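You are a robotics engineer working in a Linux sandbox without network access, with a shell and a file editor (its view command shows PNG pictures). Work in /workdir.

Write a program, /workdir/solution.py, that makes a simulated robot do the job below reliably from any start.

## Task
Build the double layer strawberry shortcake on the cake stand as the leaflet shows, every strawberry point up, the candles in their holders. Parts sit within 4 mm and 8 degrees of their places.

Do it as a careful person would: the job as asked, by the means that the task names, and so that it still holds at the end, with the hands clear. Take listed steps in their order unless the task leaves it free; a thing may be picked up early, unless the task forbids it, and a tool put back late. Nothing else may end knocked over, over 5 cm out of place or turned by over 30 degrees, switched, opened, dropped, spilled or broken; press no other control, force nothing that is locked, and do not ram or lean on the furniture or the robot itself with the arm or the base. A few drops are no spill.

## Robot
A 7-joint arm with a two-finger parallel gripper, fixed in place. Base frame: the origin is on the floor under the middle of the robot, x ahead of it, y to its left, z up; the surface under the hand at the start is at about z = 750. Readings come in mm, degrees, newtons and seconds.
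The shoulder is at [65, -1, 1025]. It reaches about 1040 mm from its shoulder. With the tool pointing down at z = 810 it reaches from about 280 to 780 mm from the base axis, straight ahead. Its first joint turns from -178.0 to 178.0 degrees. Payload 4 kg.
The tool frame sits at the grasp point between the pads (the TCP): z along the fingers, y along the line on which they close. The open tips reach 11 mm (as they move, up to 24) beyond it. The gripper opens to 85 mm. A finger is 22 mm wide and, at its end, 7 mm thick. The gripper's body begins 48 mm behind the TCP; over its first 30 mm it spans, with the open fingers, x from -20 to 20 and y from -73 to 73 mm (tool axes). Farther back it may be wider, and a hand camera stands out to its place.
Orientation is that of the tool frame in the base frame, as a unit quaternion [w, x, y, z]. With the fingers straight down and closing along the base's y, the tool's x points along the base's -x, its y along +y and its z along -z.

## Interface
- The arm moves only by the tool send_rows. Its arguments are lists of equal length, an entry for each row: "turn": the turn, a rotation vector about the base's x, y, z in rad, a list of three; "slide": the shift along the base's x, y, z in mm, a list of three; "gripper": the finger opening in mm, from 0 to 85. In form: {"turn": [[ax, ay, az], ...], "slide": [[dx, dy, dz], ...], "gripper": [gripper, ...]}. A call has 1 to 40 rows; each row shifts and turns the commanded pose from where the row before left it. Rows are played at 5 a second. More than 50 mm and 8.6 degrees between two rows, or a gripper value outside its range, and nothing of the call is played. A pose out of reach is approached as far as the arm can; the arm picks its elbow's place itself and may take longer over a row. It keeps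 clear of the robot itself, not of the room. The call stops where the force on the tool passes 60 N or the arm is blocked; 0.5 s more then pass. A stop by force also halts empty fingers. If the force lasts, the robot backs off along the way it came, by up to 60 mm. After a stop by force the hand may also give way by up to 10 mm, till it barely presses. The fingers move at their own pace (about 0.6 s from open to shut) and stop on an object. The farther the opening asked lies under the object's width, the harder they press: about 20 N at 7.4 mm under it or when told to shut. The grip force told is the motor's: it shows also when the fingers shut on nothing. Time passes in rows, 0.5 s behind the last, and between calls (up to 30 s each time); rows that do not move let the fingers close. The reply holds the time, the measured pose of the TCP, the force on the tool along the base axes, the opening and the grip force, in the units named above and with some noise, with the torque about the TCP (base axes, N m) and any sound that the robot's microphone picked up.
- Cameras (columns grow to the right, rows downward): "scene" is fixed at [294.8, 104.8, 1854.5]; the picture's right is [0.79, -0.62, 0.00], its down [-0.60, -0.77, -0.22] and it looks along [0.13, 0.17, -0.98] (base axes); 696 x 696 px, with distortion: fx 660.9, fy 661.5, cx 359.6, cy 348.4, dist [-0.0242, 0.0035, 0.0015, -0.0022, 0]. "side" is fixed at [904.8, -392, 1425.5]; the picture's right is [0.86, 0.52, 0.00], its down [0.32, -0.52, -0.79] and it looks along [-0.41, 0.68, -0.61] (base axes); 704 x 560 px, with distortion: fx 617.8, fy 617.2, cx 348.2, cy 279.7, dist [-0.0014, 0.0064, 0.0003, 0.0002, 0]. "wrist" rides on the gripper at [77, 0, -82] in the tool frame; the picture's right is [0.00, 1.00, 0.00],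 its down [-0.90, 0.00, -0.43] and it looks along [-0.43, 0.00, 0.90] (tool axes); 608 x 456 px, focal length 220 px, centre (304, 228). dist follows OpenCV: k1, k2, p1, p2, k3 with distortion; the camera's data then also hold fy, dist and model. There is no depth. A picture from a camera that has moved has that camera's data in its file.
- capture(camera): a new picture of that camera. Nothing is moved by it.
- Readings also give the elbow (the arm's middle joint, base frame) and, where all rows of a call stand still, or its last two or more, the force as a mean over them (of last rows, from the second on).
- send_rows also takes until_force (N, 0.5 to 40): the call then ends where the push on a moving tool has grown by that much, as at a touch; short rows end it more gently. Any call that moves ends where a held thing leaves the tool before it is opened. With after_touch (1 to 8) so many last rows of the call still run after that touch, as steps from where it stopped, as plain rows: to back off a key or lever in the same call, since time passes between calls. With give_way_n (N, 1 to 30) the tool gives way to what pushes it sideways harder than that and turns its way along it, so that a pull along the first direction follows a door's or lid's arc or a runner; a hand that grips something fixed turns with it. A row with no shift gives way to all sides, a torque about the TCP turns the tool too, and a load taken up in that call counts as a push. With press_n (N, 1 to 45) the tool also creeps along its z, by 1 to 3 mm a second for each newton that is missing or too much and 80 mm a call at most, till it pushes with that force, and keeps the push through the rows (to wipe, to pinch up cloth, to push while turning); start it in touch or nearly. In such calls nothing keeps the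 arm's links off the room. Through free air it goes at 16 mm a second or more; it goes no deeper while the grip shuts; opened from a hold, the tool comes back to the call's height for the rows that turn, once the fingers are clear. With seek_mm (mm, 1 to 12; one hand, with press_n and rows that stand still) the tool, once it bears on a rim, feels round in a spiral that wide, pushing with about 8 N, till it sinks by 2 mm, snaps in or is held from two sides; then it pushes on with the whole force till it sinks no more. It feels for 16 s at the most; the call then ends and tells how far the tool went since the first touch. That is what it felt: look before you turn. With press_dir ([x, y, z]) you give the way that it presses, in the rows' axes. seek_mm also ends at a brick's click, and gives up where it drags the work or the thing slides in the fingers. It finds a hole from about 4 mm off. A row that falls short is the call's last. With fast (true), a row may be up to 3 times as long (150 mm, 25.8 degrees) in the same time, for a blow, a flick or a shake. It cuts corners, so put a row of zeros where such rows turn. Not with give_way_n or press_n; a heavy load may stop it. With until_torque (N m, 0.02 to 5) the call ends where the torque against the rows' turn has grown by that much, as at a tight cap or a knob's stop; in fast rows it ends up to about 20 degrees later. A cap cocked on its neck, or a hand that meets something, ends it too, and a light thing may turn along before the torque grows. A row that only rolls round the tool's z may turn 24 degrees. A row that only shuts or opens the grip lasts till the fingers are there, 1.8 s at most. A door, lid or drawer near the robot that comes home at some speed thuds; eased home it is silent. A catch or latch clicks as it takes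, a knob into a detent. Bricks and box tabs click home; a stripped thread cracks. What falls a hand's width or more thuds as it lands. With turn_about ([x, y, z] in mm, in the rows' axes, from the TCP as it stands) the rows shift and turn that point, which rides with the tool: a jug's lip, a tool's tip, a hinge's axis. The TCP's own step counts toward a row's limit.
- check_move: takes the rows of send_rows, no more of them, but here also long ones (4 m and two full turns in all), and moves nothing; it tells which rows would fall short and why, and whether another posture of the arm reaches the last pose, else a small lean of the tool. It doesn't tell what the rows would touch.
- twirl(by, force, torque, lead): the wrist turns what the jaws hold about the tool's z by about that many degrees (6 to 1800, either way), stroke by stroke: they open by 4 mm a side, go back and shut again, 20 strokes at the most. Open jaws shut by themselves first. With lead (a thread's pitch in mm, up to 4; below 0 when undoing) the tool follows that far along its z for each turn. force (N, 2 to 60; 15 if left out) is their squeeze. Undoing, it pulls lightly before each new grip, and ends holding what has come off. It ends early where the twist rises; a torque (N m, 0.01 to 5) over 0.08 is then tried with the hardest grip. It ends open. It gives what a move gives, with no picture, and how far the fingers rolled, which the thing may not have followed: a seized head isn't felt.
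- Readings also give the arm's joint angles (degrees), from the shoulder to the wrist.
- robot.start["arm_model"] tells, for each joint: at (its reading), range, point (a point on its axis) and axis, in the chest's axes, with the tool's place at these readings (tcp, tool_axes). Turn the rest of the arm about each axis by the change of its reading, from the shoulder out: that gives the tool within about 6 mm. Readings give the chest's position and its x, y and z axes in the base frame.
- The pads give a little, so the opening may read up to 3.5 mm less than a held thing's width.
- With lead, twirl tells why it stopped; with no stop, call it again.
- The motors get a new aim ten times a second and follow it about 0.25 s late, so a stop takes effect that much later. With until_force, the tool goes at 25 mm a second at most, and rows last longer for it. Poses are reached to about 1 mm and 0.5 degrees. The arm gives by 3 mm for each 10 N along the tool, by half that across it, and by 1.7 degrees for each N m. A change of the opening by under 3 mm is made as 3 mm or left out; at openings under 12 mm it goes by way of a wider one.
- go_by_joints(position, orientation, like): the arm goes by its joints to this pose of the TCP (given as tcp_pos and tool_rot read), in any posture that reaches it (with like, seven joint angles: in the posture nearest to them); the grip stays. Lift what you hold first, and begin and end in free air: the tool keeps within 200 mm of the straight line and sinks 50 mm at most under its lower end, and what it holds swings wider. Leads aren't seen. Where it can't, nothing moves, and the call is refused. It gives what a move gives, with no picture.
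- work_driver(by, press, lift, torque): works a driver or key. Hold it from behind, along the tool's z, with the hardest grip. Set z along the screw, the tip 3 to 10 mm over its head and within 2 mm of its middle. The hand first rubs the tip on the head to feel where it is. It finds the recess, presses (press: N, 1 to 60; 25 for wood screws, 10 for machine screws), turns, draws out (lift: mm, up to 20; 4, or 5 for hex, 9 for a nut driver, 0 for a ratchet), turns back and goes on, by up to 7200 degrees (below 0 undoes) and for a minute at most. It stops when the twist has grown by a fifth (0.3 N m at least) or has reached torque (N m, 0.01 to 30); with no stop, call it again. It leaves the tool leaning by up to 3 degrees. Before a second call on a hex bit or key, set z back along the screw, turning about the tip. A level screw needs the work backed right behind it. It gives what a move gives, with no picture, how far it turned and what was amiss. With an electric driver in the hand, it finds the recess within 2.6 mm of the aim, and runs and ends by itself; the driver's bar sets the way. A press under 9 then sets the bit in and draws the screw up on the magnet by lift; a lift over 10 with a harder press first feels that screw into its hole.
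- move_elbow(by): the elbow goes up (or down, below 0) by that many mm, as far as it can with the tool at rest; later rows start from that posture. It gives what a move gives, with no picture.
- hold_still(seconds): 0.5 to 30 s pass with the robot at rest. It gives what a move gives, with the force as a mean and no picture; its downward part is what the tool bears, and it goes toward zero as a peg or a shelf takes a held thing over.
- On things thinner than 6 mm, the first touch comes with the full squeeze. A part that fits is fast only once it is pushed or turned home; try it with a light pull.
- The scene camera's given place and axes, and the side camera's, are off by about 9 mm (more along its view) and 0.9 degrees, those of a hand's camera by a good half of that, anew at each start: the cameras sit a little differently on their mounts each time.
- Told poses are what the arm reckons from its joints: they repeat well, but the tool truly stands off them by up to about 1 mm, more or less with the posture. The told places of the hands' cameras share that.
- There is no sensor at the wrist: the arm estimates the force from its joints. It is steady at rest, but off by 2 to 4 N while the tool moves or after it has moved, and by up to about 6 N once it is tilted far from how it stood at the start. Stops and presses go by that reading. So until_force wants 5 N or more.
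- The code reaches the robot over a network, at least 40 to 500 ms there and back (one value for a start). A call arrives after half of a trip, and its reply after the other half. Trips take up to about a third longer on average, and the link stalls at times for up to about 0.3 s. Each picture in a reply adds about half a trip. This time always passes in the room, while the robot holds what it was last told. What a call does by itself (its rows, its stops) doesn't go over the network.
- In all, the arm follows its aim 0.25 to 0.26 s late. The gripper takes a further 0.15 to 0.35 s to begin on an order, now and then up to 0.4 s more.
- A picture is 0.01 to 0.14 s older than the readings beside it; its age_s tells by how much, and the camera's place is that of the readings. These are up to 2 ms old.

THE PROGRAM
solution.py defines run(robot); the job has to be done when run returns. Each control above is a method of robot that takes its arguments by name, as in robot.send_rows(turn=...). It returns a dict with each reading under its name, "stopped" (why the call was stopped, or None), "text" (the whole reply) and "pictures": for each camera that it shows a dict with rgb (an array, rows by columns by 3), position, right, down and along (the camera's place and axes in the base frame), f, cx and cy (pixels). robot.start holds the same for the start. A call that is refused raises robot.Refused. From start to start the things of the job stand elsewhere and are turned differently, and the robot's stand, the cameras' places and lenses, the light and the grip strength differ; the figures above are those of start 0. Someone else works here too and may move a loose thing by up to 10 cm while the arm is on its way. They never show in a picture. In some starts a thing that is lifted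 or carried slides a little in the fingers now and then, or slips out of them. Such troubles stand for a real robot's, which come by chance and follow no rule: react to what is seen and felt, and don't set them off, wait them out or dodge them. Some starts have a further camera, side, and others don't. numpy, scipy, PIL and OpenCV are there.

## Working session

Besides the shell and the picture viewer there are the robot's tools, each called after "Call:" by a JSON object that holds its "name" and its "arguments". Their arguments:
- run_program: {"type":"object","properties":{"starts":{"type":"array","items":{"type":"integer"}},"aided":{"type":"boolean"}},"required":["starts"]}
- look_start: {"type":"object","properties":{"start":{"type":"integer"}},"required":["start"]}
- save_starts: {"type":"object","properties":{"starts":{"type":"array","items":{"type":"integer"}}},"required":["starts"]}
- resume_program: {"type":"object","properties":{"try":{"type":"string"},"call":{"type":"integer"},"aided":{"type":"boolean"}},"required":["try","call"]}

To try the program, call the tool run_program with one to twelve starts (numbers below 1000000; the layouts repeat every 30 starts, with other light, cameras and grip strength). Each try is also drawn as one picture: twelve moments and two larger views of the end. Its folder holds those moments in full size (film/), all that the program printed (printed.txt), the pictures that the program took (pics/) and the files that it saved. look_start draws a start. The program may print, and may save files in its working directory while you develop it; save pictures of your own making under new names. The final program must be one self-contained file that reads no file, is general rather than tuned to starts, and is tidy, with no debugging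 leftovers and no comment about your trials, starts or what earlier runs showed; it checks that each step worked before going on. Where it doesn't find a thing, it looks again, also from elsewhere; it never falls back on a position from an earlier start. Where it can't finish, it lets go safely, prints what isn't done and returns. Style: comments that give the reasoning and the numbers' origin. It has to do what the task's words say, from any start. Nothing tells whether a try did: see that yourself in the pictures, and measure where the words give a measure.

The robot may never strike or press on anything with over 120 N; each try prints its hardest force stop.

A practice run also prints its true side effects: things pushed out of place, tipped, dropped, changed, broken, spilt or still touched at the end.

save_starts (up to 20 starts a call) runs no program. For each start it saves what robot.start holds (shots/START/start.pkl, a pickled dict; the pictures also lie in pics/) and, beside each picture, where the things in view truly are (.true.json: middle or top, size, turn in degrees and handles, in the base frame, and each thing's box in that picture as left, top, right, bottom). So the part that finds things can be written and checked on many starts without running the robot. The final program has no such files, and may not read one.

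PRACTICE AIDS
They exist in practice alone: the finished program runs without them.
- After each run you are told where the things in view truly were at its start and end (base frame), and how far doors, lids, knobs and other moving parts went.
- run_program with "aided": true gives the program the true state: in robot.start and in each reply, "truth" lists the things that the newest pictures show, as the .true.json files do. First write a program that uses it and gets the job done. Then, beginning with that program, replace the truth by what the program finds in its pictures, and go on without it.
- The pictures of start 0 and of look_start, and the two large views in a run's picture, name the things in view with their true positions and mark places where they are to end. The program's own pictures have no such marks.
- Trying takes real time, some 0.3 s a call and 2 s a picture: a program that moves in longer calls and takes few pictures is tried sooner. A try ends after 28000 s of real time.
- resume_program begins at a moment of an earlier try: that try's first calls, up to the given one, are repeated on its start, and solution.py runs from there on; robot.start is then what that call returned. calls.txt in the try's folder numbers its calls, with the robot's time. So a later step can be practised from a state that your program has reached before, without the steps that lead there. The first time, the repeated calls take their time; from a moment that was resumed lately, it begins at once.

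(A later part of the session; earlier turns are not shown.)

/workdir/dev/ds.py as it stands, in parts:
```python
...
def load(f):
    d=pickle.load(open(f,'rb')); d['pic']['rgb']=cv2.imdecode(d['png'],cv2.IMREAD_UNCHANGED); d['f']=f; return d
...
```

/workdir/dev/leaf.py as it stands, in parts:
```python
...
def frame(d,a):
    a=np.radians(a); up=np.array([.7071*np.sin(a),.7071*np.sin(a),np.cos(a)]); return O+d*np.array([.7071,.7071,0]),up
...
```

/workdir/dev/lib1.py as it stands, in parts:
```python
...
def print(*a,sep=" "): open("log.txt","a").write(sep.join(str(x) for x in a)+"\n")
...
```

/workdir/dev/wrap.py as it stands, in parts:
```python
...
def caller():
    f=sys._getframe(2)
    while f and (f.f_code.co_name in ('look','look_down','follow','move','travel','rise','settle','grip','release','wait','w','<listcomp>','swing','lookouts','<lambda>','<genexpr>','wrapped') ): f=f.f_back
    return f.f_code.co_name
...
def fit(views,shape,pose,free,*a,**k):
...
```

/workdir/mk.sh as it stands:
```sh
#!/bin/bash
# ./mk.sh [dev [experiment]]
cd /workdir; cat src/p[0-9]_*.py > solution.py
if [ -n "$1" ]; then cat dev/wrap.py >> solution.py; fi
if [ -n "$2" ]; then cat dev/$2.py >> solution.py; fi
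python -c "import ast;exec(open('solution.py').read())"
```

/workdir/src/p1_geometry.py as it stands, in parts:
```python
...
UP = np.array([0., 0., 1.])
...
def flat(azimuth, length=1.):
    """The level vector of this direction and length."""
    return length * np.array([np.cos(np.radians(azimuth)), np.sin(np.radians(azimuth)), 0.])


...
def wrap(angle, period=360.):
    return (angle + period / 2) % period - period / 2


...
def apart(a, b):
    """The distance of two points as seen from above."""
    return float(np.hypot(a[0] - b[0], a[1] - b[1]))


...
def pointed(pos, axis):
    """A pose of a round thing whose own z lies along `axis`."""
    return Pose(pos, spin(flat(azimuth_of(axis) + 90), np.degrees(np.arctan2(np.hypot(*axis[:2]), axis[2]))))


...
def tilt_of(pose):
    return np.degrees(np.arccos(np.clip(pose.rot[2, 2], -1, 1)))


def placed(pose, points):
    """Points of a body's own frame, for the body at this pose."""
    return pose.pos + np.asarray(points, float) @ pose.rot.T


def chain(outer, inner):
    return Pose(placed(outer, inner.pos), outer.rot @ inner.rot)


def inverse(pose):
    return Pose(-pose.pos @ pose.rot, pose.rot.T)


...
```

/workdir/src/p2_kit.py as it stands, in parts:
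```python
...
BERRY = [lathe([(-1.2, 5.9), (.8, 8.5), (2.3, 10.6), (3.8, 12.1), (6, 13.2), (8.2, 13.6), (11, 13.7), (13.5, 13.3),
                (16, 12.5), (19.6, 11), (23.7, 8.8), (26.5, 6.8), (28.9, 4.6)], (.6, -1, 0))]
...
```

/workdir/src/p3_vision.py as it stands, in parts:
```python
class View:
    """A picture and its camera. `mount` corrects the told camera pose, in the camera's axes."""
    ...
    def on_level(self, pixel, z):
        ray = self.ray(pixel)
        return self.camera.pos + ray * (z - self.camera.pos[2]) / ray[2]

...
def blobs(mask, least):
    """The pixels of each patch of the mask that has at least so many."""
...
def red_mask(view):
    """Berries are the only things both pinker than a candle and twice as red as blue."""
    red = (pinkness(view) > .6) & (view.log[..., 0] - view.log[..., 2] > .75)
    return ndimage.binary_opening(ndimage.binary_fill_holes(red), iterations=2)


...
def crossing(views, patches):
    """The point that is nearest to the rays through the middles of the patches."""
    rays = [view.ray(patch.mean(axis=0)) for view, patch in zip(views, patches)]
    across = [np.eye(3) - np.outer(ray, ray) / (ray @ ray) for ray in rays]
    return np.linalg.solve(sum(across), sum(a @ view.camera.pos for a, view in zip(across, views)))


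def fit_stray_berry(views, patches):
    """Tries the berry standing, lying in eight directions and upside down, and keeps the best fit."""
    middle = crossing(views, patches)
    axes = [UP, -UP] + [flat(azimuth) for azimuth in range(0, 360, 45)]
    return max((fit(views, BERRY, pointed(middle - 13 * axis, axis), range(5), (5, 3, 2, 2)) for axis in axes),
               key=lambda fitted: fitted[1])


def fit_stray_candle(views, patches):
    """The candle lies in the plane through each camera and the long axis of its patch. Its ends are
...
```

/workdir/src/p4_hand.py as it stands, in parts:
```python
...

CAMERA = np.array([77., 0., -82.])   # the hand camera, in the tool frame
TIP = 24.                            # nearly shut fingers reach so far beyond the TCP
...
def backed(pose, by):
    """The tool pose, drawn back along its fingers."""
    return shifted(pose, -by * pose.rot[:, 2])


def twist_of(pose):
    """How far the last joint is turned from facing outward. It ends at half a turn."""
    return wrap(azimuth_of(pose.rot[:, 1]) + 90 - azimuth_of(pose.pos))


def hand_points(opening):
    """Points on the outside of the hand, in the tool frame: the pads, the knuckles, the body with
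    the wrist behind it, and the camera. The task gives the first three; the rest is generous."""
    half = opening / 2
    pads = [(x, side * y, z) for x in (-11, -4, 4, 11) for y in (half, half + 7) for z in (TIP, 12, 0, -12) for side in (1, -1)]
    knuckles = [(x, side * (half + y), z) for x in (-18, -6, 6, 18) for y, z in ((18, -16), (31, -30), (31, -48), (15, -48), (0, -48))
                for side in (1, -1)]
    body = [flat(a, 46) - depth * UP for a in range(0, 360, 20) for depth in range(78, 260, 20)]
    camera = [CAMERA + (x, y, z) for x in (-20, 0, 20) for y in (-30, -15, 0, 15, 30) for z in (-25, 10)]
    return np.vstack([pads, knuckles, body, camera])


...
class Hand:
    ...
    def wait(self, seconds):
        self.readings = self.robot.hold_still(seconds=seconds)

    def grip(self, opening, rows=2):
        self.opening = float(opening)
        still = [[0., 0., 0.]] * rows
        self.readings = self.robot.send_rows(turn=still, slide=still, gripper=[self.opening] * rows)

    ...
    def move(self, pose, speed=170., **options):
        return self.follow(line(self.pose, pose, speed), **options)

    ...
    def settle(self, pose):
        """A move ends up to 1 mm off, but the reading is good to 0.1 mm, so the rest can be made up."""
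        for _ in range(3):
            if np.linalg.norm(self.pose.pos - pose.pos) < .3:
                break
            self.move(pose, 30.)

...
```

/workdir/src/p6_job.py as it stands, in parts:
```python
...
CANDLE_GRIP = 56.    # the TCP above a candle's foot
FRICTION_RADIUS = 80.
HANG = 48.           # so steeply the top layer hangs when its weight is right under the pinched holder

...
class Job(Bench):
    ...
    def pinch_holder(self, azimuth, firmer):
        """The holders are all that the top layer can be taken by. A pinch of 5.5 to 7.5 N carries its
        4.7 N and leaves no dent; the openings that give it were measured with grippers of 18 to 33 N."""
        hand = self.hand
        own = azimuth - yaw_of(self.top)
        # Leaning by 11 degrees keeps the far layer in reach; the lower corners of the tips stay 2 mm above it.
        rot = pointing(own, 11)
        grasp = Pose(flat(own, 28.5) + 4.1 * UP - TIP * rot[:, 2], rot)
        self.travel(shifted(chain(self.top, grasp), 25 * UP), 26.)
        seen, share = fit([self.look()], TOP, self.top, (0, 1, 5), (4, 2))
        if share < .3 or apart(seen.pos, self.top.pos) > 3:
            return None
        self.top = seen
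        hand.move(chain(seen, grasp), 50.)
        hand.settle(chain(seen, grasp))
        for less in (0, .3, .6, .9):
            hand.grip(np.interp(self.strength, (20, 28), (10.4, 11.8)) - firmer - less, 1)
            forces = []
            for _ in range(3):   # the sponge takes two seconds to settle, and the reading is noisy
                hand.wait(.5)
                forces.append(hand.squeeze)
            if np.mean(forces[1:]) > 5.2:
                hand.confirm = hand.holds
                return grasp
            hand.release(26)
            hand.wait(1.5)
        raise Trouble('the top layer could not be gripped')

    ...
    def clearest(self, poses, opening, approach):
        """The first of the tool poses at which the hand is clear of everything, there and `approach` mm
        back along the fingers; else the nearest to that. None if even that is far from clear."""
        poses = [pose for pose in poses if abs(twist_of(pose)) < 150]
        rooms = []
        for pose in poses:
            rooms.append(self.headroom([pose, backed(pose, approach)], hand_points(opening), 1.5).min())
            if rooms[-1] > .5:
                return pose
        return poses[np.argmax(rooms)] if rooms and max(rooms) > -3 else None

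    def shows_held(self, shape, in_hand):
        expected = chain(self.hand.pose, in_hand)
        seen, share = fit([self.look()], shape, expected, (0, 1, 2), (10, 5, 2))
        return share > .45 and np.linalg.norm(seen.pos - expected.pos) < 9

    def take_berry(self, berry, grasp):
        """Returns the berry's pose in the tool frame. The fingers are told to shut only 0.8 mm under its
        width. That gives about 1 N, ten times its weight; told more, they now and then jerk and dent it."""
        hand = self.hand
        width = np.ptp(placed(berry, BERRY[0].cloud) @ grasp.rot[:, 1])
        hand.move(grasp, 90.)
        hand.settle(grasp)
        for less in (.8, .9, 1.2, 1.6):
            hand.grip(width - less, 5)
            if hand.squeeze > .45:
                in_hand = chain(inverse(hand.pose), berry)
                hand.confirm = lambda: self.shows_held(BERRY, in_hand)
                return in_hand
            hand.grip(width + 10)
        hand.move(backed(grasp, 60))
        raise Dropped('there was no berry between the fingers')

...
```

```bash
cd /workdir && grep -v "^#\|grip \|STOP" runs/051_start3/log.txt | head -60; echo; grep -v "^#\|grip \|STOP" runs/051_start13/log.txt | head -30
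```

```text
b0  | 27.2 1.2:27.6/0.4 27.6/0.5 | 26.7 1.0:27.1/0.6 27.1/1.1
b1  | 27.5 1.2:28.3/0.3 28.3/0.9 | 27.0 1.8:27.6/0.1 27.6/0.0 EVENT
b2  | 27.4 1.2:28.1/0.9 28.1/1.0 | 26.9 1.2:27.6/1.3 27.6/1.2
b3  | 27.2 1.2:28.1/0.3 28.1/0.4 | 26.7 1.2:27.6/1.5 27.6/1.9
b4  | 27.5 1.2:28.1/1.2 28.1/1.0 | 27.0 1.2:27.6/1.1 27.6/1.5
b5  | 27.4 1.2:28.1/0.7 28.1/0.4 | 26.9 1.0:27.6/1.4 27.6/1.4
b6  | 27.2 1.4:27.6/0.2 27.6/0.2 | 26.7 1.0:27.1/1.4 27.1/1.1
b0  | 27.5 1.2:28.3/0.1 28.1/0.4 | 27.0 1.2:28.1/1.3 28.1/0.8
b2  | 27.4 1.6:28.1/0.8 28.1/1.2 | 26.9 1.0:27.6/1.8 27.6/1.3
b3  | 27.2 1.2:27.6/0.1 27.6/0.0 | 26.7 1.2:27.1/1.1 27.1/0.5
b4  | 27.5 1.0:28.1/0.0 28.1/0.0 | 27.0 1.0:27.6/1.0 27.6/1.4
b5  | 27.4 1.2:27.6/0.2 27.6/0.0 | 26.9 1.2:27.6/1.1 27.6/1.7
b6  | 27.2 1.2:28.1/1.0 28.1/1.2 | 26.7 1.2:27.6/2.3 27.6/1.5
b0  | 27.5 1.0:28.1/0.7 28.1/1.6 | 27.0 1.2:27.6/1.8 27.6/1.7
b2  | 27.4 1.2:28.1/1.2 28.1/1.3 | 26.9 1.0:27.6/1.6 27.6/1.4
b3  | 27.2 1.2:28.1/1.2 28.1/0.9 | 26.7 1.0:26.9/14.8 30.4/0.0 EVENT
b4  | 27.5 1.2:28.1/0.4 28.1/0.6 | 27.0 1.1:27.6/1.4 27.6/1.2
b5  | 27.4 1.2:27.6/0.2 27.6/1.0 | 26.9 1.2:27.6/1.1 27.6/1.7
b6  | 27.2 1.2:28.1/1.5 28.1/1.1 | 26.7 1.2:27.6/0.9 27.6/1.8
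b0  | 27.5 1.2:28.1/0.9 28.1/1.1 | 27.0 1.2:27.6/1.7 27.6/1.9
b2  | 27.4 1.1:28.1/1.2 28.1/0.8 | 26.9 1.2:27.6/1.2 27.6/1.7
b4  | 27.2 1.2:28.1/1.1 27.6/0.3 | 26.7 1.4:27.1/0.9 27.1/1.8
b5  | 27.5 1.2:28.1/1.6 28.1/1.0 | 27.0 1.2:27.6/1.9 27.6/1.5
b6  | 27.4 1.2:28.1/1.1 28.1/0.4 | 26.9 1.0:27.6/1.4 27.6/1.1
b0  | 27.2 1.2:28.1/1.6 28.1/0.9 | 26.7 2.0:30.4/0.0 26.5/0.0 EVENT
b2  | 27.5 1.2:28.1/0.7 28.1/1.1 | 27.0 1.2:27.6/1.4 27.6/0.5
b4  | 27.4 1.2:28.1/0.0 28.1/0.1 | 26.9 1.2:27.6/1.0 27.6/1.4
b5  | 27.2 1.0:28.1/1.1 28.1/1.4 | 26.7 1.2:27.6/1.6 27.6/1.3
b6  | 27.5 1.2:28.1/0.5 28.1/1.0 | 27.0 1.2:27.6/0.8 27.6/1.1
b2  | 27.4 1.2:28.1/1.0 28.1/0.4 | 26.9 1.2:27.6/1.1 27.6/1.6
b4  | 27.2 1.0:28.1/0.8 28.1/1.2 | 26.7 1.0:24.8/17.9 30.4/0.0 EVENT
b7  | 27.5 1.2:27.6/1.0 27.6/0.3 | 27.0 1.2:27.1/1.8 27.1/1.5
b8  | 27.4 1.2:27.6/0.8 27.6/0.3 | 26.9 1.0:27.6/1.9 27.6/2.0
b9  | 27.2 1.2:27.6/0.6 27.6/1.0 | 26.7 1.2:27.6/1.4 27.6/1.1
b10  | 27.5 1.2:27.6/0.3 27.6/0.9 | 27.0 1.2:27.6/0.7 27.6/0.5
b11  | 27.4 1.1:28.1/0.4 28.1/0.0 | 26.9 1.3:27.6/1.3 27.6/1.0
b12  | 27.2 1.3:28.1/0.7 28.1/1.2 | 26.7 1.2:27.1/1.1 27.6/1.2
b7  | 27.5 1.2:28.1/1.3 28.1/1.1 | 27.0 1.0:27.6/2.2 27.6/2.1
b8  | 27.4 1.0:28.1/1.3 28.1/1.2 | 26.9 1.0:27.6/1.6 27.6/1.2
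b9  | 27.2 1.2:28.1/0.7 28.1/0.6 | 26.7 1.2:27.6/1.6 27.6/1.5
b10  | 27.5 1.2:27.6/1.1 27.6/0.1 | 27.0 1.1:27.6/1.9 27.6/2.2
b11  | 27.4 1.2:28.1/0.8 28.1/1.3 | 26.9 1.0:27.6/1.3 27.6/2.0
b12  | 27.2 1.2:28.1/1.3 28.1/0.5 | 26.7 1.2:26.0/20.6 26.5/0.2 EVENT
b7  | 27.5 1.2:28.1/1.0 28.1/1.0 | 27.0 1.2:27.6/2.0 28.1/1.2
b8  | 27.4 1.2:28.1/0.7 28.1/0.6 | 26.9 1.2:27.6/1.7 27.6/1.5
b9  | 27.2 1.2:28.1/0.8 28.1/0.8 | 26.7 2.1:26.9/0.7 26.9/1.1 EVENT
b10  | 27.5 1.2:28.1/0.2 28.1/0.0 | 27.0 1.2:27.6/1.1 27.6/0.7
b11  | 27.4 1.0:28.1/1.2 28.1/1.1 | 26.9 1.2:27.6/1.3 27.6/1.7
b7  | 27.2 1.2:27.6/0.5 28.1/0.3 | 26.7 1.0:27.6/2.1 27.6/1.6
b8  | 27.5 1.2:27.6/1.5 27.6/1.0 | 27.0 1.0:27.6/2.0 27.6/1.3
b10  | 27.4 1.0:27.6/0.5 27.6/0.6 | 26.9 1.2:27.6/1.2 27.6/1.6
b11  | 27.2 1.2:28.1/1.1 28.1/0.8 | 26.7 1.2:27.6/1.3 27.6/1.6
b7  | 27.5 1.2:28.1/1.3 28.1/1.4 | 27.0 1.2:27.6/1.9 27.6/1.5
b8  | 27.4 1.4:28.1/1.0 28.1/1.4 | 26.9 1.0:27.6/1.2 27.6/1.4
b10  | 27.2 1.3:28.1/0.2 28.1/0.4 | 26.7 2.0:30.4/0.1 26.9/0.6 EVENT
b11  | 27.5 1.0:27.6/0.3 27.6/0.2 | 27.0 1.2:27.1/0.7 27.1/0.7
{(27.2, 0): (0, 19), (27.2, 1): (6, 19), (27.5, 0): (0, 19), (27.5, 1): (1, 19), (27.35, 0): (0, 18), (27.35, 1): (0, 18)}

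b0  | 27.2 1.4:27.7/0.8 27.7/0.8 | 26.7 1.1:27.0/1.5 27.4/1.5
b1  | 27.5 1.4:28.1/0.2 28.1/0.6 | 27.0 1.3:27.7/1.7 27.7/1.5
b2  | 27.4 1.2:28.1/0.7 28.1/0.9 | 26.9 1.8:27.7/1.2 27.7/1.7
b3  | 27.2 1.6:27.7/1.6 27.7/1.6 | 26.7 1.4:27.7/1.9 27.7/2.7
b4  | 27.5 1.4:27.7/1.0 27.7/1.9 | 27.0 1.4:28.1/1.3 28.1/1.0
b5  | 27.4 1.3:28.1/0.0 28.1/0.0 | 26.9 1.3:27.4/1.1 27.4/1.0
b6  | 27.2 1.4:27.4/0.7 27.4/0.3 | 26.7 1.4:27.0/1.4 27.0/1.7
b0  | 27.5 1.4:28.1/0.7 28.1/1.0 | 27.0 1.3:27.7/2.2 27.7/1.6
b1  | 27.4 1.3:27.7/0.7 27.7/0.7 | 26.9 1.4:27.4/1.7 27.4/1.6
b2  | 27.2 1.2:27.7/2.0 27.7/1.8 | 26.7 1.4:27.7/2.4 27.7/2.8
b3  | 27.5 1.4:28.5/0.3 28.5/1.1 | 27.0 1.3:27.7/0.9 27.7/1.5
b4  | 27.4 1.2:28.1/0.5 28.1/0.5 | 26.9 1.4:27.4/1.7 27.4/1.9
b5  | 27.2 1.4:27.7/0.6 27.7/0.8 | 26.7 1.3:27.4/2.2 27.4/2.1
b6  | 27.5 1.4:28.1/0.1 28.1/0.1 | 27.0 1.2:27.4/0.4 27.4/0.9
b0  | 27.4 1.4:27.7/1.8 27.7/0.8 | 26.9 1.3:27.7/1.9 27.7/2.1
b1  | 27.2 1.4:27.7/1.8 27.7/1.7 | 26.7 1.4:27.7/2.2 27.7/2.8
b2  | 27.5 1.4:27.7/0.9 27.7/1.0 | 27.0 1.2:27.7/0.2 27.7/0.2
b3  | 27.4 1.2:28.1/0.8 28.1/0.7 | 26.9 1.4:27.7/1.5 27.7/1.9
b4  | 27.2 1.6:28.1/1.3 28.1/1.5 | 26.7 1.2:27.7/2.6 27.7/2.4
b5  | 27.5 1.6:27.7/0.9 27.7/0.8 | 27.0 1.2:27.7/0.5 27.7/0.5
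b6  | 27.4 1.4:27.7/0.0 27.7/0.0 | 26.9 1.5:27.0/1.4 27.0/1.4
b0  | 27.2 1.4:27.7/1.8 27.7/2.1 | 26.7 1.2:27.7/3.0 27.7/2.3
b1  | 27.5 1.4:28.1/0.2 28.1/0.2 | 27.0 1.4:27.7/1.0 27.7/1.2
b2  | 27.4 1.4:27.7/0.4 27.7/0.5 | 26.9 1.4:27.0/1.3 27.0/1.3
b3  | 27.2 1.4:27.7/2.0 27.7/1.6 | 26.7 1.4:27.4/2.2 27.4/2.3
b4  | 27.5 1.4:28.5/0.4 28.5/0.4 | 27.0 1.1:27.7/1.3 27.7/1.8
b5  | 27.4 1.3:28.1/0.4 28.1/1.0 | 26.9 1.4:27.7/1.7 27.7/1.8
b6  | 27.2 1.3:27.7/0.6 27.7/0.8 | 26.7 1.2:27.0/1.6 27.0/1.2
b0  | 27.5 1.4:28.1/0.4 28.1/0.6 | 27.0 1.2:27.7/1.7 27.7/1.1
b1  | 27.4 1.2:27.7/0.9 27.7/0.8 | 26.9 1.6:27.4/1.2 27.4/1.1
```

```bash
cd /workdir && tail -50 runs/044_start3/log.txt | cut -c1-220; tail -12 runs/044_start3/calls.txt | cut -c1-250; cat runs/044_start3/printed.txt; cat dev/reach.py
```

```text
> place_berry c241 t453
#57 c243 t457 pick_berry [192.9, 457.0, 853.8] w40.0/0.0 F [0.0, -2.3, 0.6]
    fit pick_berry BERRY [193.3 458.3 762.6] moved [0.2 0.9 0. ] yaw 0.0 tilt 0.0 share 0.70 | vs truth [-0.7  1.3  0.6] tilt 0
  grip take_berry 26.6 -> 26.5/0.2 Fz 0.8
  grip take_berry 37.4 -> 37.3/0.0 Fz 0.8
  grip take_berry 26.5 -> 26.5/0.1 Fz 0.8
  grip take_berry 37.4 -> 37.3/0.1 Fz 0.6
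  grip take_berry 26.2 -> 26.5/0.0 Fz 0.7
  grip take_berry 37.4 -> 37.3/0.1 Fz 0.8
  grip take_berry 25.8 -> 26.5/0.1 Fz 0.8
  grip take_berry 37.4 -> 37.3/0.1 Fz 0.8
  RAISE place_berry Dropped('there was no berry between the fingers')
> recover_berry c253 t474
#58 c254 t474 find_stray [193.9, 458.2, 853.5] w37.3/0.1 F [-0.5, -0.8, -0.7]
> inspect c254 t474
#59 c256 t478 inspect [54.2, 414.2, 846.4] w60.5/0.1 F [0.2, 0.2, 0.5]
#60 c258 t480 inspect [191.0, 453.5, 846.2] w60.5/0.2 F [-2.0, -1.1, 1.3]
#61 c260 t483 inspect [257.7, 328.4, 846.8] w60.5/0.1 F [-0.3, 0.1, 0.4]
  = inspect [192.5 457.4 762.2] yaw 0.0 axis [ 1.9  4.9 99.9] [([193.0, 458.0, 777.0], 141.0, 0)]
> place_berry c260 t483
#62 c262 t487 pick_berry [193.1, 458.4, 853.2] w40.5/0.1 F [0.8, -2.5, 0.3]
    fit pick_berry BERRY [192.7 458.5 762.2] moved [-0.1  0.4  0. ] yaw 0.0 tilt 0.0 share 0.67 | vs truth [-0.3  0.5  0.2] tilt 0
  grip take_berry 26.6 -> 26.5/0.0 Fz 0.1
  grip take_berry 37.4 -> 37.3/0.0 Fz 0.1
  grip take_berry 26.5 -> 26.5/0.0 Fz 0.1
  grip take_berry 37.4 -> 37.3/0.1 Fz 0.1
  grip take_berry 26.2 -> 26.5/0.1 Fz 0.1
  grip take_berry 37.4 -> 37.3/0.0 Fz 0.1
  grip take_berry 25.8 -> 25.5/0.3 Fz 0.3
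  grip take_berry 37.4 -> 37.5/0.0 Fz 0.2
  RAISE place_berry Dropped('there was no berry between the fingers')
> recover_berry c275 t509
#63 c276 t509 find_stray [192.5, 458.5, 853.3] w37.5/0.1 F [-0.2, -0.5, 1.0]
> inspect c276 t509
#64 c278 t512 inspect [54.3, 413.3, 846.6] w60.5/0.0 F [1.1, 0.1, 0.3]
#65 c280 t515 inspect [190.7, 454.1, 846.5] w60.5/0.1 F [-1.1, -0.9, 0.5]
#66 c282 t518 inspect [256.9, 328.8, 846.6] w60.5/0.1 F [-0.6, 0.8, 0.6]
  = inspect [194.9 451.7 781. ] yaw 13.3 axis [-22.7  70.9 -66.7] [([193.0, 459.0, 777.0], 140.0, 0)]
  grip take_berry 26.6 -> 27.6/1.9 Fz 1.2
> put_on_tin c290 t532
  grip put_on_tin 39.6 -> 39.1/0.2 Fz 3.5
#67 c296 t549 put_on_tin [330.0, 532.0, 901.1] w85.1/0.0 F [0.1, 0.0, 0.1]
#68 c297 t549 find_stray [330.0, 532.0, 901.1] w85.1/0.0 F [0.1, 0.0, 0.1]
> inspect c297 t549
#69 c299 t552 inspect [216.9, 552.8, 873.8] w60.5/0.0 F [1.3, -0.1, 0.7]
#70 c301 t555 inspect [358.0, 570.7, 874.8] w60.5/0.1 F [-1.6, -0.8, 1.5]
#71 c303 t558 inspect [404.0, 436.0, 874.8] w60.5/0.0 F [0.5, -0.2, 1.4]
  = inspect [369.4 585.5 808.6] yaw -33.7 axis [-53.1 -71.3 -45.7] [([362.0, 574.0, 801.0], -161.0, 113)]
  RAISE recover_berry Trouble('a place is out of reach')
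  RAISE fill Trouble('a place is out of reach')
294 544.2 s send_rows
295 548.9 s send_rows
296 549.0 s capture
297 549.2 s capture
298 552.1 s send_rows
299 552.2 s capture
300 554.9 s send_rows
301 555.0 s capture
302 557.6 s send_rows
303 557.8 s capture
304 561.4 s send_rows
305 566.0 s send_rows
Stopped, as a place is out of reach. Not done: the eight lower berries, the top layer, the six upper berries, the candles, the last check
The hand could not be taken away, as a place is out of reach.
import sys; sys.path.insert(0,'dev')
from geo import *
exec(open('dev/lib1.py').read().replace('def print','def print_'))
st=pickle.load(open('shots/0/start.pkl','rb')); m=st['arm_model']; K=Kin(m)
np.set_printoptions(precision=1,suppress=True,linewidth=150)
print(m['range']); p,R,pts=K.fk([0,0,0,0,0,0,0]); print(p,pts,R)
from scipy.optimize import least_squares
def ik(p,R,q0=None):
    q0=np.array([azim(p),40,0,70,0,70,0]) if q0 is None else q0
    def f(q):
        a,A,_=K.fk(q); return np.r_[a-p,300*Rotation.from_matrix(A@R.T).as_rotvec(),q[2]*.01]
    s=least_squares(f,q0,bounds=([-178,-130,-178,0,-178,-130,-360],[178,130,178,160,178,130,360])); return s.x,np.linalg.norm(s.fun[:6])
if __name__=='__main__':
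    import json
    for k in range(20):
        T=json.load(open(f'shots/{k}/pics/000_scene.true.json'))['things']; t=find(T,'top'); print(k,t['centre'],round(np.hypot(*t['centre'][:2])),t['yaw'],end=' | ')
    print()
    U=np.array([767,181,0.]); az=-65
    for lean in (8,12,16,20):
        R=pointing(az+90,lean); tip=at(U+flat(az,27),832); p=tip-R[:,2]*24; o=[]
        a=rolled(p,R,tip,az,-15); piv=at(U-flat(az,62),790); b=rolled(*a,piv,az,28)
        for P,Q in ((p+20*UP,R),a,b,(b[0]+30*UP,b[1]),(b[0]+100*UP,b[1])):
            q,e=ik(P,Q); o.append(f'{q[3]:.0f}/{e:.0f}')
        print(lean,o)
```

```bash
cd /workdir && ls runs/044_start3 | grep -v pkl; ls runs/044_start3/film; python - <<'E'
import pickle,glob
for f in sorted(glob.glob('runs/044_start3/0[4-7]*.pkl'))[-14:]:
    d=pickle.load(open(f,'rb')); s=d['state']; print(f[-22:],s['tcp_pos'],[v for k,v in s.items() if 'joint' in k], s['elbow'])
print(s.keys())
st=pickle.load(open('shots/0/start.pkl','rb')); print(st['arm_model'])
E
```

```text
calls.txt
film
film.png
log.txt
pics
printed.txt
solution.py
state_022_place_bottom.pk
state_051_fill.pk
state_069_fill.pk
state_090_fill.pk
00_0s.png
01_26s.png
02_56s.png
03_84s.png
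04_109s.png
05_146s.png
06_187s.png
07_234s.png
08_295s.png
09_368s.png
10_459s.png
11_566s.png
rt3/058_find_stray.pkl [193.9, 458.2, 853.5] [[60.5, 37.0, -20.4, 95.5, 15.7, 50.6, -59.1], [180.0, -280.0]] [188.9, 216.0, 1362.0]
start3/059_inspect.pkl [54.2, 414.2, 846.4] [[72.1, 30.3, -27.9, 113.3, 27.1, 37.7, -50.1], [120.0, -270.0]] [129.9, 197.9, 1389.9]
start3/060_inspect.pkl [191.0, 453.5, 846.2] [[53.8, 36.6, -30.5, 102.4, 27.4, 43.2, -30.8], [220.0, -240.0]] [212.0, 197.1, 1365.0]
start3/061_inspect.pkl [257.7, 328.4, 846.8] [[33.8, 28.3, -32.7, 118.8, 26.0, 34.5, -17.1], [250.0, -240.0]] [227.1, 103.9, 1397.1]
rt3/062_pick_berry.pkl [193.1, 458.4, 853.2] [[60.7, 36.9, -20.3, 95.7, 15.8, 50.3, -59.1], [180.0, -280.0]] [188.0, 216.1, 1362.9]
rt3/063_find_stray.pkl [192.5, 458.5, 853.3] [[60.2, 37.0, -21.1, 95.7, 16.5, 50.4, -59.7], [180.0, -280.0]] [189.9, 215.0, 1362.1]
start3/064_inspect.pkl [54.3, 413.3, 846.6] [[71.5, 30.4, -28.7, 113.4, 27.5, 38.0, -50.6], [120.0, -270.0]] [133.0, 198.1, 1388.9]
start3/065_inspect.pkl [190.7, 454.1, 846.5] [[53.6, 36.7, -31.0, 102.4, 28.0, 43.3, -31.6], [220.0, -240.0]] [213.2, 196.0, 1364.0]
start3/066_inspect.pkl [256.9, 328.8, 846.6] [[33.4, 28.4, -33.4, 119.1, 26.7, 34.3, -17.6], [250.0, -240.0]] [228.0, 103.0, 1397.0]
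rt3/067_put_on_tin.pkl [330.0, 532.0, 901.1] [[63.4, 38.6, 0.0, 79.5, 1.2, 51.3, -6.0], [210.0, -220.0]] [181.9, 233.1, 1353.0]
rt3/068_find_stray.pkl [330.0, 532.0, 901.1] [[63.4, 38.6, 0.0, 79.5, 1.2, 51.3, -6.0], [210.0, -220.0]] [181.9, 233.1, 1353.0]
start3/069_inspect.pkl [216.9, 552.8, 873.8] [[75.0, 41.5, 0.2, 78.6, 1.8, 55.4, -17.8], [200.0, -230.0]] [137.9, 268.0, 1340.1]
start3/070_inspect.pkl [358.0, 570.7, 874.8] [[61.9, 50.2, -1.1, 60.5, 1.1, 64.3, -5.0], [190.0, -200.0]] [216.9, 283.1, 1293.9]
start3/071_inspect.pkl [404.0, 436.0, 874.8] [[50.0, 38.9, -2.5, 83.7, 1.6, 52.5, 5.2], [220.0, -210.0]] [234.1, 198.8, 1351.9]
dict_keys(['stopped', 'text', 'time', 'tcp_pos', 'tool_rot', 'force', 'mean force', 'torque', 'width', 'grip_force', 'joint angles', 'elbow', "joints allow a turn about the tool's z of", 'chest position', 'chest axes'])
{'at': [77.74, 19.52, -4.38, 82.93, 1.49, 77.61, 97.75], 'range': [[-175.0, 175.0], [-126.0, 126.0], [-175.0, 175.0], [2.0, 145.0], [-175.0, 175.0], [-117.0, 117.0], [-175.0, 175.0]], 'point': [[60.0, 0.0, -128.4], [65.3, -1.1, 0.0], [86.4, 66.2, 198.3], [95.0, 135.8, 396.8], [116.4, 338.3, 352.2], [130.3, 440.9, 329.5], [130.1, 440.9, 162.0]], 'axis': [[0.0, 0.0, 1.0], [-0.9772, 0.2124, 0.0], [-0.071, -0.3264, -0.9426], [-0.9896, 0.1414, 0.0255], [-0.1328, -0.9677, 0.2145], [-0.9907, 0.1359, 0.0001], [0.0001, -0.0002, 1.0]], 'slides': [False, False, False, False, False, False, False], 'tcp': [130.1, 441.0, 20.0], 'tool_axes': [[-1.0, 0.0011, 0.0001], [0.001, 1.0, 0.0002], [-0.0001, 0.0002, -1.0]]}
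```

View /workdir/runs/044_start3/film/11_566s.png

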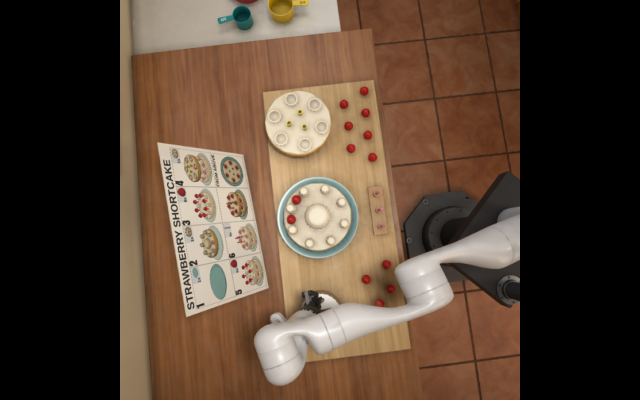

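```bash
cd /workdir && cat dev/ds.py dev/common.py && python - <<'E'
import pickle
for k in range(0,20,3):
    st=pickle.load(open(f'shots/{k}/start.pkl','rb')); print(k,st['chest position'],st['arm_model']['point'][:2],st['tcp_pos'])
E
cat > dev/s3.py <<'E'
import sys,pickle,glob
exec(''.join(open(f).read() for f in sorted(glob.glob('/workdir/src/p[0-9]_*.py'))))
np.set_printoptions(precision=1,suppress=True,linewidth=200)
def V(f):
    d=pickle.load(open(f,'rb')); p=dict(d['pic']); p['rgb']=cv2.imdecode(d['png'],1); return View(p,d['mount']),d
if __name__=='__main__':
  for ns,spot in (((59,60,61),(193,458,775)),((64,65,66),(193,458,775)),((69,70,71),(362,574,801))):
    views=[V(glob.glob(f'runs/044_start3/{n:03d}_*.pkl')[0])[0] for n in ns]
    patches=[min(blobs(red_mask(v),25),key=lambda p:apart(v.on_level(p.mean(0),spot[2]),spot)) for v in views]
    middle=crossing(views,patches); print(ns,middle)
    for axis in [UP,-UP]+[flat(a) for a in range(0,360,45)]:
        p,s=fit(views,BERRY,pointed(middle-13*axis,axis),range(5),(5,3,2,2)); print('  ',axis,p.pos,p.rot[:,2]*100,round(s,2))
E
python dev/s3.py
```

```text
import pickle,glob,cv2,numpy as np
from PIL import Image, ImageDraw
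RUNS=['runs/018_start1']+[f'runs/019_start{k}' for k in (2,3,4,5,6,7,11,13)]
def load(f):
    d=pickle.load(open(f,'rb')); d['pic']['rgb']=cv2.imdecode(d['png'],cv2.IMREAD_UNCHANGED); d['f']=f; return d
def files(run,tag): return sorted(glob.glob(f'{run}/[0-9][0-9][0-9]_{tag}.pkl'))
def sheet(ims,out,cols,sc=1.,labels=None):
    ims=[Image.fromarray(np.ascontiguousarray(i)).convert('RGB') for i in ims]
    ims=[i.resize((int(i.width*sc),int(i.height*sc)),Image.LANCZOS) for i in ims]
    if labels:
        for i,l in zip(ims,labels): ImageDraw.Draw(i).text((3,3),l,fill=(255,255,0))
    w=max(i.width for i in ims);h=max(i.height for i in ims)
    S=Image.new('RGB',(w*cols,h*((len(ims)+cols-1)//cols)))
    for k,i in enumerate(ims): S.paste(i,((k%cols)*w,(k//cols)*h))
    S.save(out)
if __name__=='__main__':
    import sys
    out,cols,sc,crop=sys.argv[1:5]; fs=sys.argv[5:]
    ims=[load(f)['pic']['rgb'] for f in fs]
    if crop!='-':
        x0,y0,x1,y1=map(int,crop.split(',')); ims=[i[y0:y1,x0:x1] for i in ims]
    sheet(ims,out,int(cols),float(sc),[f[5:-4] for f in fs])
import sys; sys.path.insert(0,'/workdir/dev')
from ds import *
import json,time
def use(*names):
    for n in names: exec(open(f'/workdir/src/{n}.py').read(),globals())
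def tr(d,n): return [t for t in d['truth'] if n in t['name']]
np.set_printoptions(precision=2,suppress=True,linewidth=170)
0 [0.1, 0.0, 1024.7] [[60.0, 0.0, -128.4], [65.3, -1.1, 0.0]] [130.0, 441.0, 1044.7]
3 [0.0, -0.1, 1024.9] [[60.0, 0.0, -128.4], [64.5, -3.0, 0.0]] [288.0, 358.1, 1070.4]
6 [0.1, 0.2, 1024.8] [[60.0, 0.0, -128.4], [64.2, -3.4, 0.0]] [319.9, 330.6, 1022.8]
9 [-0.2, 0.1, 1024.9] [[60.0, 0.0, -128.4], [58.2, -5.1, 0.0]] [430.9, 159.9, 1095.6]
12 [0.1, 0.0, 1025.0] [[60.0, 0.0, -128.4], [56.3, -3.9, 0.0]] [458.5, 34.8, 1111.8]
15 [-0.0, -0.1, 1024.8] [[60.0, 0.0, -128.4], [60.6, -5.3, 0.0]] [452.9, -79.4, 1061.4]
18 [-0.0, -0.1, 1024.9] [[60.0, 0.0, -128.4], [62.2, -4.9, 0.0]] [465.6, 280.0, 1038.0]
(59, 60, 61) [193.2 458.  775.9]
   [0. 0. 1.] [192.5 457.4 762.2] [ 1.9  4.9 99.9] 0.72
   [-0. -0. -1.] [194.  459.2 783.5] [-10.2 -13.5 -98.6] 0.64
   [1. 0. 0.] [181.5 460.7 774.6] [ 97.2 -20.5 -11.7] 0.54
   [0.7 0.7 0. ] [182.2 457.8 768.2] [91.4  2.9 40.4] 0.51
   [0. 1. 0.] [195.8 450.5 780.9] [-25.7  71.3 -65.2] 0.65
   [-0.7  0.7  0. ] [202.3 452.8 775.7] [-85.6  45.3 -24.9] 0.59
   [-1.  0.  0.] [202.4 452.8 775.6] [-86.   45.  -23.9] 0.58
   [-0.7 -0.7  0. ] [201.7 457.3 780.6] [-80.1   2.2 -59.8] 0.51
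   [-0. -1.  0.] [193.4 462.3 783.5] [ -4.1 -41.1 -91.1] 0.68
   [ 0.7 -0.7  0. ] [182.8 460.9 778.1] [ 89.9 -28.5 -33.1] 0.53
(64, 65, 66) [192.8 459.  776.1]
   [0. 0. 1.] [192.3 458.4 762.4] [-1.2  6.2 99.8] 0.65
   [-0. -0. -1.] [190.2 458.3 783.2] [ 18.2   9.4 -97.9] 0.61
   [1. 0. 0.] [180.9 461.1 775.4] [ 97.5 -15.  -16.6] 0.5
   [0.7 0.7 0. ] [181.6 458.7 768.4] [91.6  3.9 40. ] 0.5
   [0. 1. 0.] [194.9 451.7 781. ] [-22.7  70.9 -66.7] 0.67
   [-0.7  0.7  0. ] [201.7 454.1 775.4] [-86.6  44.2 -23.3] 0.61
   [-1.  0.  0.] [201.8 454.1 775.4] [-86.7  44.3 -22.9] 0.6
   [-0.7 -0.7  0. ] [201.5 458.3 780.1] [-83.    3.8 -55.6] 0.53
   [-0. -1.  0.] [193.3 463.4 783.6] [ -9.2 -40.3 -91. ] 0.67
   [ 0.7 -0.7  0. ] [182.3 461.9 778.2] [ 90.1 -27.  -33.8] 0.52
(69, 70, 71) [361.2 574.2 806. ]
   [0. 0. 1.] [360.5 575.6 790.8] [16.7  8.9 98.2] 0.49
   [-0. -0. -1.] [358.8 572.  811.9] [ 34.2  44.5 -82.7] 0.4
   [1. 0. 0.] [351.  576.7 795.5] [89.6 -4.6 44.2] 0.42
   [0.7 0.7 0. ] [350.9 576.4 803.5] [ 98.5   1.  -17.5] 0.43
   [0. 1. 0.] [364.1 566.8 792.3] [-18.1  76.3  62. ] 0.4
   [-0.7  0.7  0. ] [369.  566.9 803.1] [-54.4  83.2 -10.5] 0.42
   [-1.  0.  0.] [370.8 584.3 806.7] [-70.6 -63.  -32.3] 0.55
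   [-0.7 -0.7  0. ] [369.3 585.7 808.4] [-52.2 -72.9 -44.4] 0.64
   [-0. -1.  0.] [369.4 585.5 808.6] [-53.1 -71.3 -45.7] 0.65
   [ 0.7 -0.7  0. ] [351.6 579.9 802.6] [ 95.7 -28.1  -7.8] 0.44
```

```bash
cd /workdir && python - <<'E'
import re
def sub(path,a,b):
    s=open(path).read(); assert s.count(a)==1,(path,a,s.count(a)); open(path,'w').write(s.replace(a,b))
sub('src/p3_vision.py','''    """Tries the berry standing, lying in eight directions and upside down, and keeps the best fit."""''','''    """Tries the berry standing, lying in eight directions and upside down, and keeps the best fit.
    Its outline is nearly round from any side, so a close call goes to standing, as most do."""''')
sub('src/p3_vision.py','''               key=lambda fitted: fitted[1])


def fit_stray_candle''','''               key=lambda fitted: fitted[1] + .07 * (tilt_of(fitted[0]) < 12))


def fit_stray_candle''')
sub('src/p4_hand.py','''def hand_points(opening):''','''def in_reach(pose):
    """By the arm's model, the wrist is 310 mm behind the TCP and gets 720 mm from the shoulder."""
    return abs(twist_of(pose)) < 150 and np.linalg.norm(backed(pose, 310).pos - SHOULDER) < 712


def hand_points(opening):''')
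sub('src/p4_hand.py','''CAMERA = np.array''','''SHOULDER = np.array([65., -1., 1025.])
CAMERA = np.array''')
sub('src/p6_job.py','''poses = [pose for pose in poses if abs(twist_of(pose)) < 150]''','''poses = [pose for pose in poses if in_reach(pose) and in_reach(backed(pose, 2 * approach))]''')
sub('src/p6_job.py','''        """Returns the berry's pose in the tool frame. The fingers are told to shut only 0.8 mm under its
        width. That gives about 1 N, ten times its weight; told more, they now and then jerk and dent it."""
        hand = self.hand
        width = np.ptp(placed(berry, BERRY[0].cloud) @ grasp.rot[:, 1])
        hand.move(grasp, 90.)
        hand.settle(grasp)
        for less in (.8, .9, 1.2, 1.6):
            hand.grip(width - less, 5)
            if hand.squeeze > .45:
                in_hand = chain(inverse(hand.pose), berry)
                hand.confirm = lambda: self.shows_held(BERRY, in_hand)
                return in_hand
            hand.grip(width + 10)
''','''        """Returns the berry's pose in the tool frame. The fingers stop about 0.6 mm short of their order,
        so its very width gives about 1 N, ten times its weight. Told 1 mm less at once, they now and
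        then jerk and dent it; so the order falls in small steps, each from a wider opening."""
        hand = self.hand
        width = np.ptp(placed(berry, BERRY[0].cloud) @ grasp.rot[:, 1])
        hand.move(grasp, 90.)
        hand.settle(grasp)
        for less in (.1, .3, .5, .8, 1.1, 1.5, 1.9, 2.3, 2.8):
            hand.grip(width - less, 1)
            if hand.mean_squeeze(2) > .55:
                in_hand = chain(inverse(hand.pose), berry)
                hand.confirm = lambda: self.shows_held(BERRY, in_hand)
                return in_hand
            hand.grip(width + 6, 1)
''')
sub('src/p4_hand.py','''    def grip(self, opening, rows=2):''','''    def mean_squeeze(self, count):
        """The grip force scatters by 0.3 N, so it is read several times, half a second apart."""
        forces = [self.squeeze]
        while len(forces) < count:
            self.wait(.5)
            forces.append(self.squeeze)
        return np.mean(forces)

    def grip(self, opening, rows=2):''')
sub('src/p6_job.py','''            forces = []
            for _ in range(3):   # the sponge takes two seconds to settle, and the reading is noisy
                hand.wait(.5)
                forces.append(hand.squeeze)
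            if np.mean(forces[1:]) > 5.2:''','''            hand.wait(1.)   # the sponge takes that long to settle
            if hand.mean_squeeze(2) > 5.2:''')
sub('src/p6_job.py','''FRICTION_RADIUS = 80.
''','''FRICTION_RADIUS = 80.   # of a layer: it lies on a ring of peaks, or on the dish mostly with its edge
''')
sub('dev/wrap.py',"'grip','release','wait',","'grip','release','wait','mean_squeeze',")
E
./mk.sh dev
```

```text
(no output)
```

Call:
{"name": "run_program", "arguments": {"starts": [3], "aided": true}}

```text
start 3: the program ran to its end; ended at 618 s after 319 calls; force stops 0; side effects: none; picture: runs/052_start3/film.png
truly, at the start (base frame, mm): cake stand middle [547.0, 365.0, 777.0], turned -45.0 degrees; bottom sponge layer middle [363.0, 584.0, 825.0], turned -35.0 degrees; top sponge layer middle [767.0, 181.0, 816.0], turned -35.0 degrees; hulled strawberry middle [298.0, 349.0, 777.0], turned -45.0 degrees; hulled strawberry middle [319.0, 421.0, 777.0], turned 2.0 degrees; hulled strawberry middle [244.0, 397.0, 777.0], turned 49.0 degrees; hulled strawberry middle [268.0, 471.0, 777.0], turned 96.0 degrees; hulled strawberry middle [196.0, 451.0, 777.0], turned 143.0 degrees; hulled strawberry middle [212.0, 518.0, 777.0], turned -170.0 degrees; hulled strawberry middle [148.0, 504.0, 777.0], turned -123.0 degrees; hulled strawberry middle [530.0, 114.0, 777.0], turned -76.0 degrees; hulled strawberry middle [600.0, 133.0, 777.0], turned -29.0 degrees; hulled strawberry middle [585.0, 67.0, 777.0], turned 18.0 degrees; hulled strawberry middle [650.0, 81.0, 777.0], turned 65.0 degrees; hulled strawberry middle [633.0, 14.0, 777.0], turned 112.0 degrees; hulled strawberry middle [705.0, 34.0, 777.0], turned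 159.0 degrees
truly, at the end (base frame, mm): cake stand middle [547.0, 365.0, 777.0], turned -45.0 degrees; bottom sponge layer middle [547.0, 365.0, 821.0], turned -45.0 degrees; top sponge layer middle [548.0, 365.0, 883.0], turned -45.0 degrees; hulled strawberry middle [547.0, 290.0, 840.0], turned -67.0 degrees; hulled strawberry middle [493.0, 313.0, 840.0], turned -20.0 degrees; hulled strawberry middle [473.0, 365.0, 840.0], turned 29.0 degrees; hulled strawberry middle [493.0, 417.0, 840.0], turned 77.0 degrees; hulled strawberry middle [546.0, 440.0, 840.0], turned 115.0 degrees; hulled strawberry middle [599.0, 420.0, 840.0], turned 157.0 degrees; hulled strawberry middle [623.0, 365.0, 840.0], turned -166.0 degrees; hulled strawberry middle [600.0, 312.0, 840.0], turned -60.0 degrees; hulled strawberry middle [600.0, 133.0, 777.0], turned -29.0 degrees; hulled strawberry middle [617.0, 384.0, 911.0], turned 44.0 degrees; hulled strawberry middle [650.0, 81.0, 777.0], turned 65.0 degrees; hulled strawberry middle [484.0, 493.0, 777.0], turned 108.0 degrees; hulled strawberry middle [705.0, 34.0, 777.0], turned 159.0 degrees
Stopped, as a place is out of reach. Not done: the six upper berries, the candles, the last check
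The hand could not be taken away, as a place is out of reach.
```

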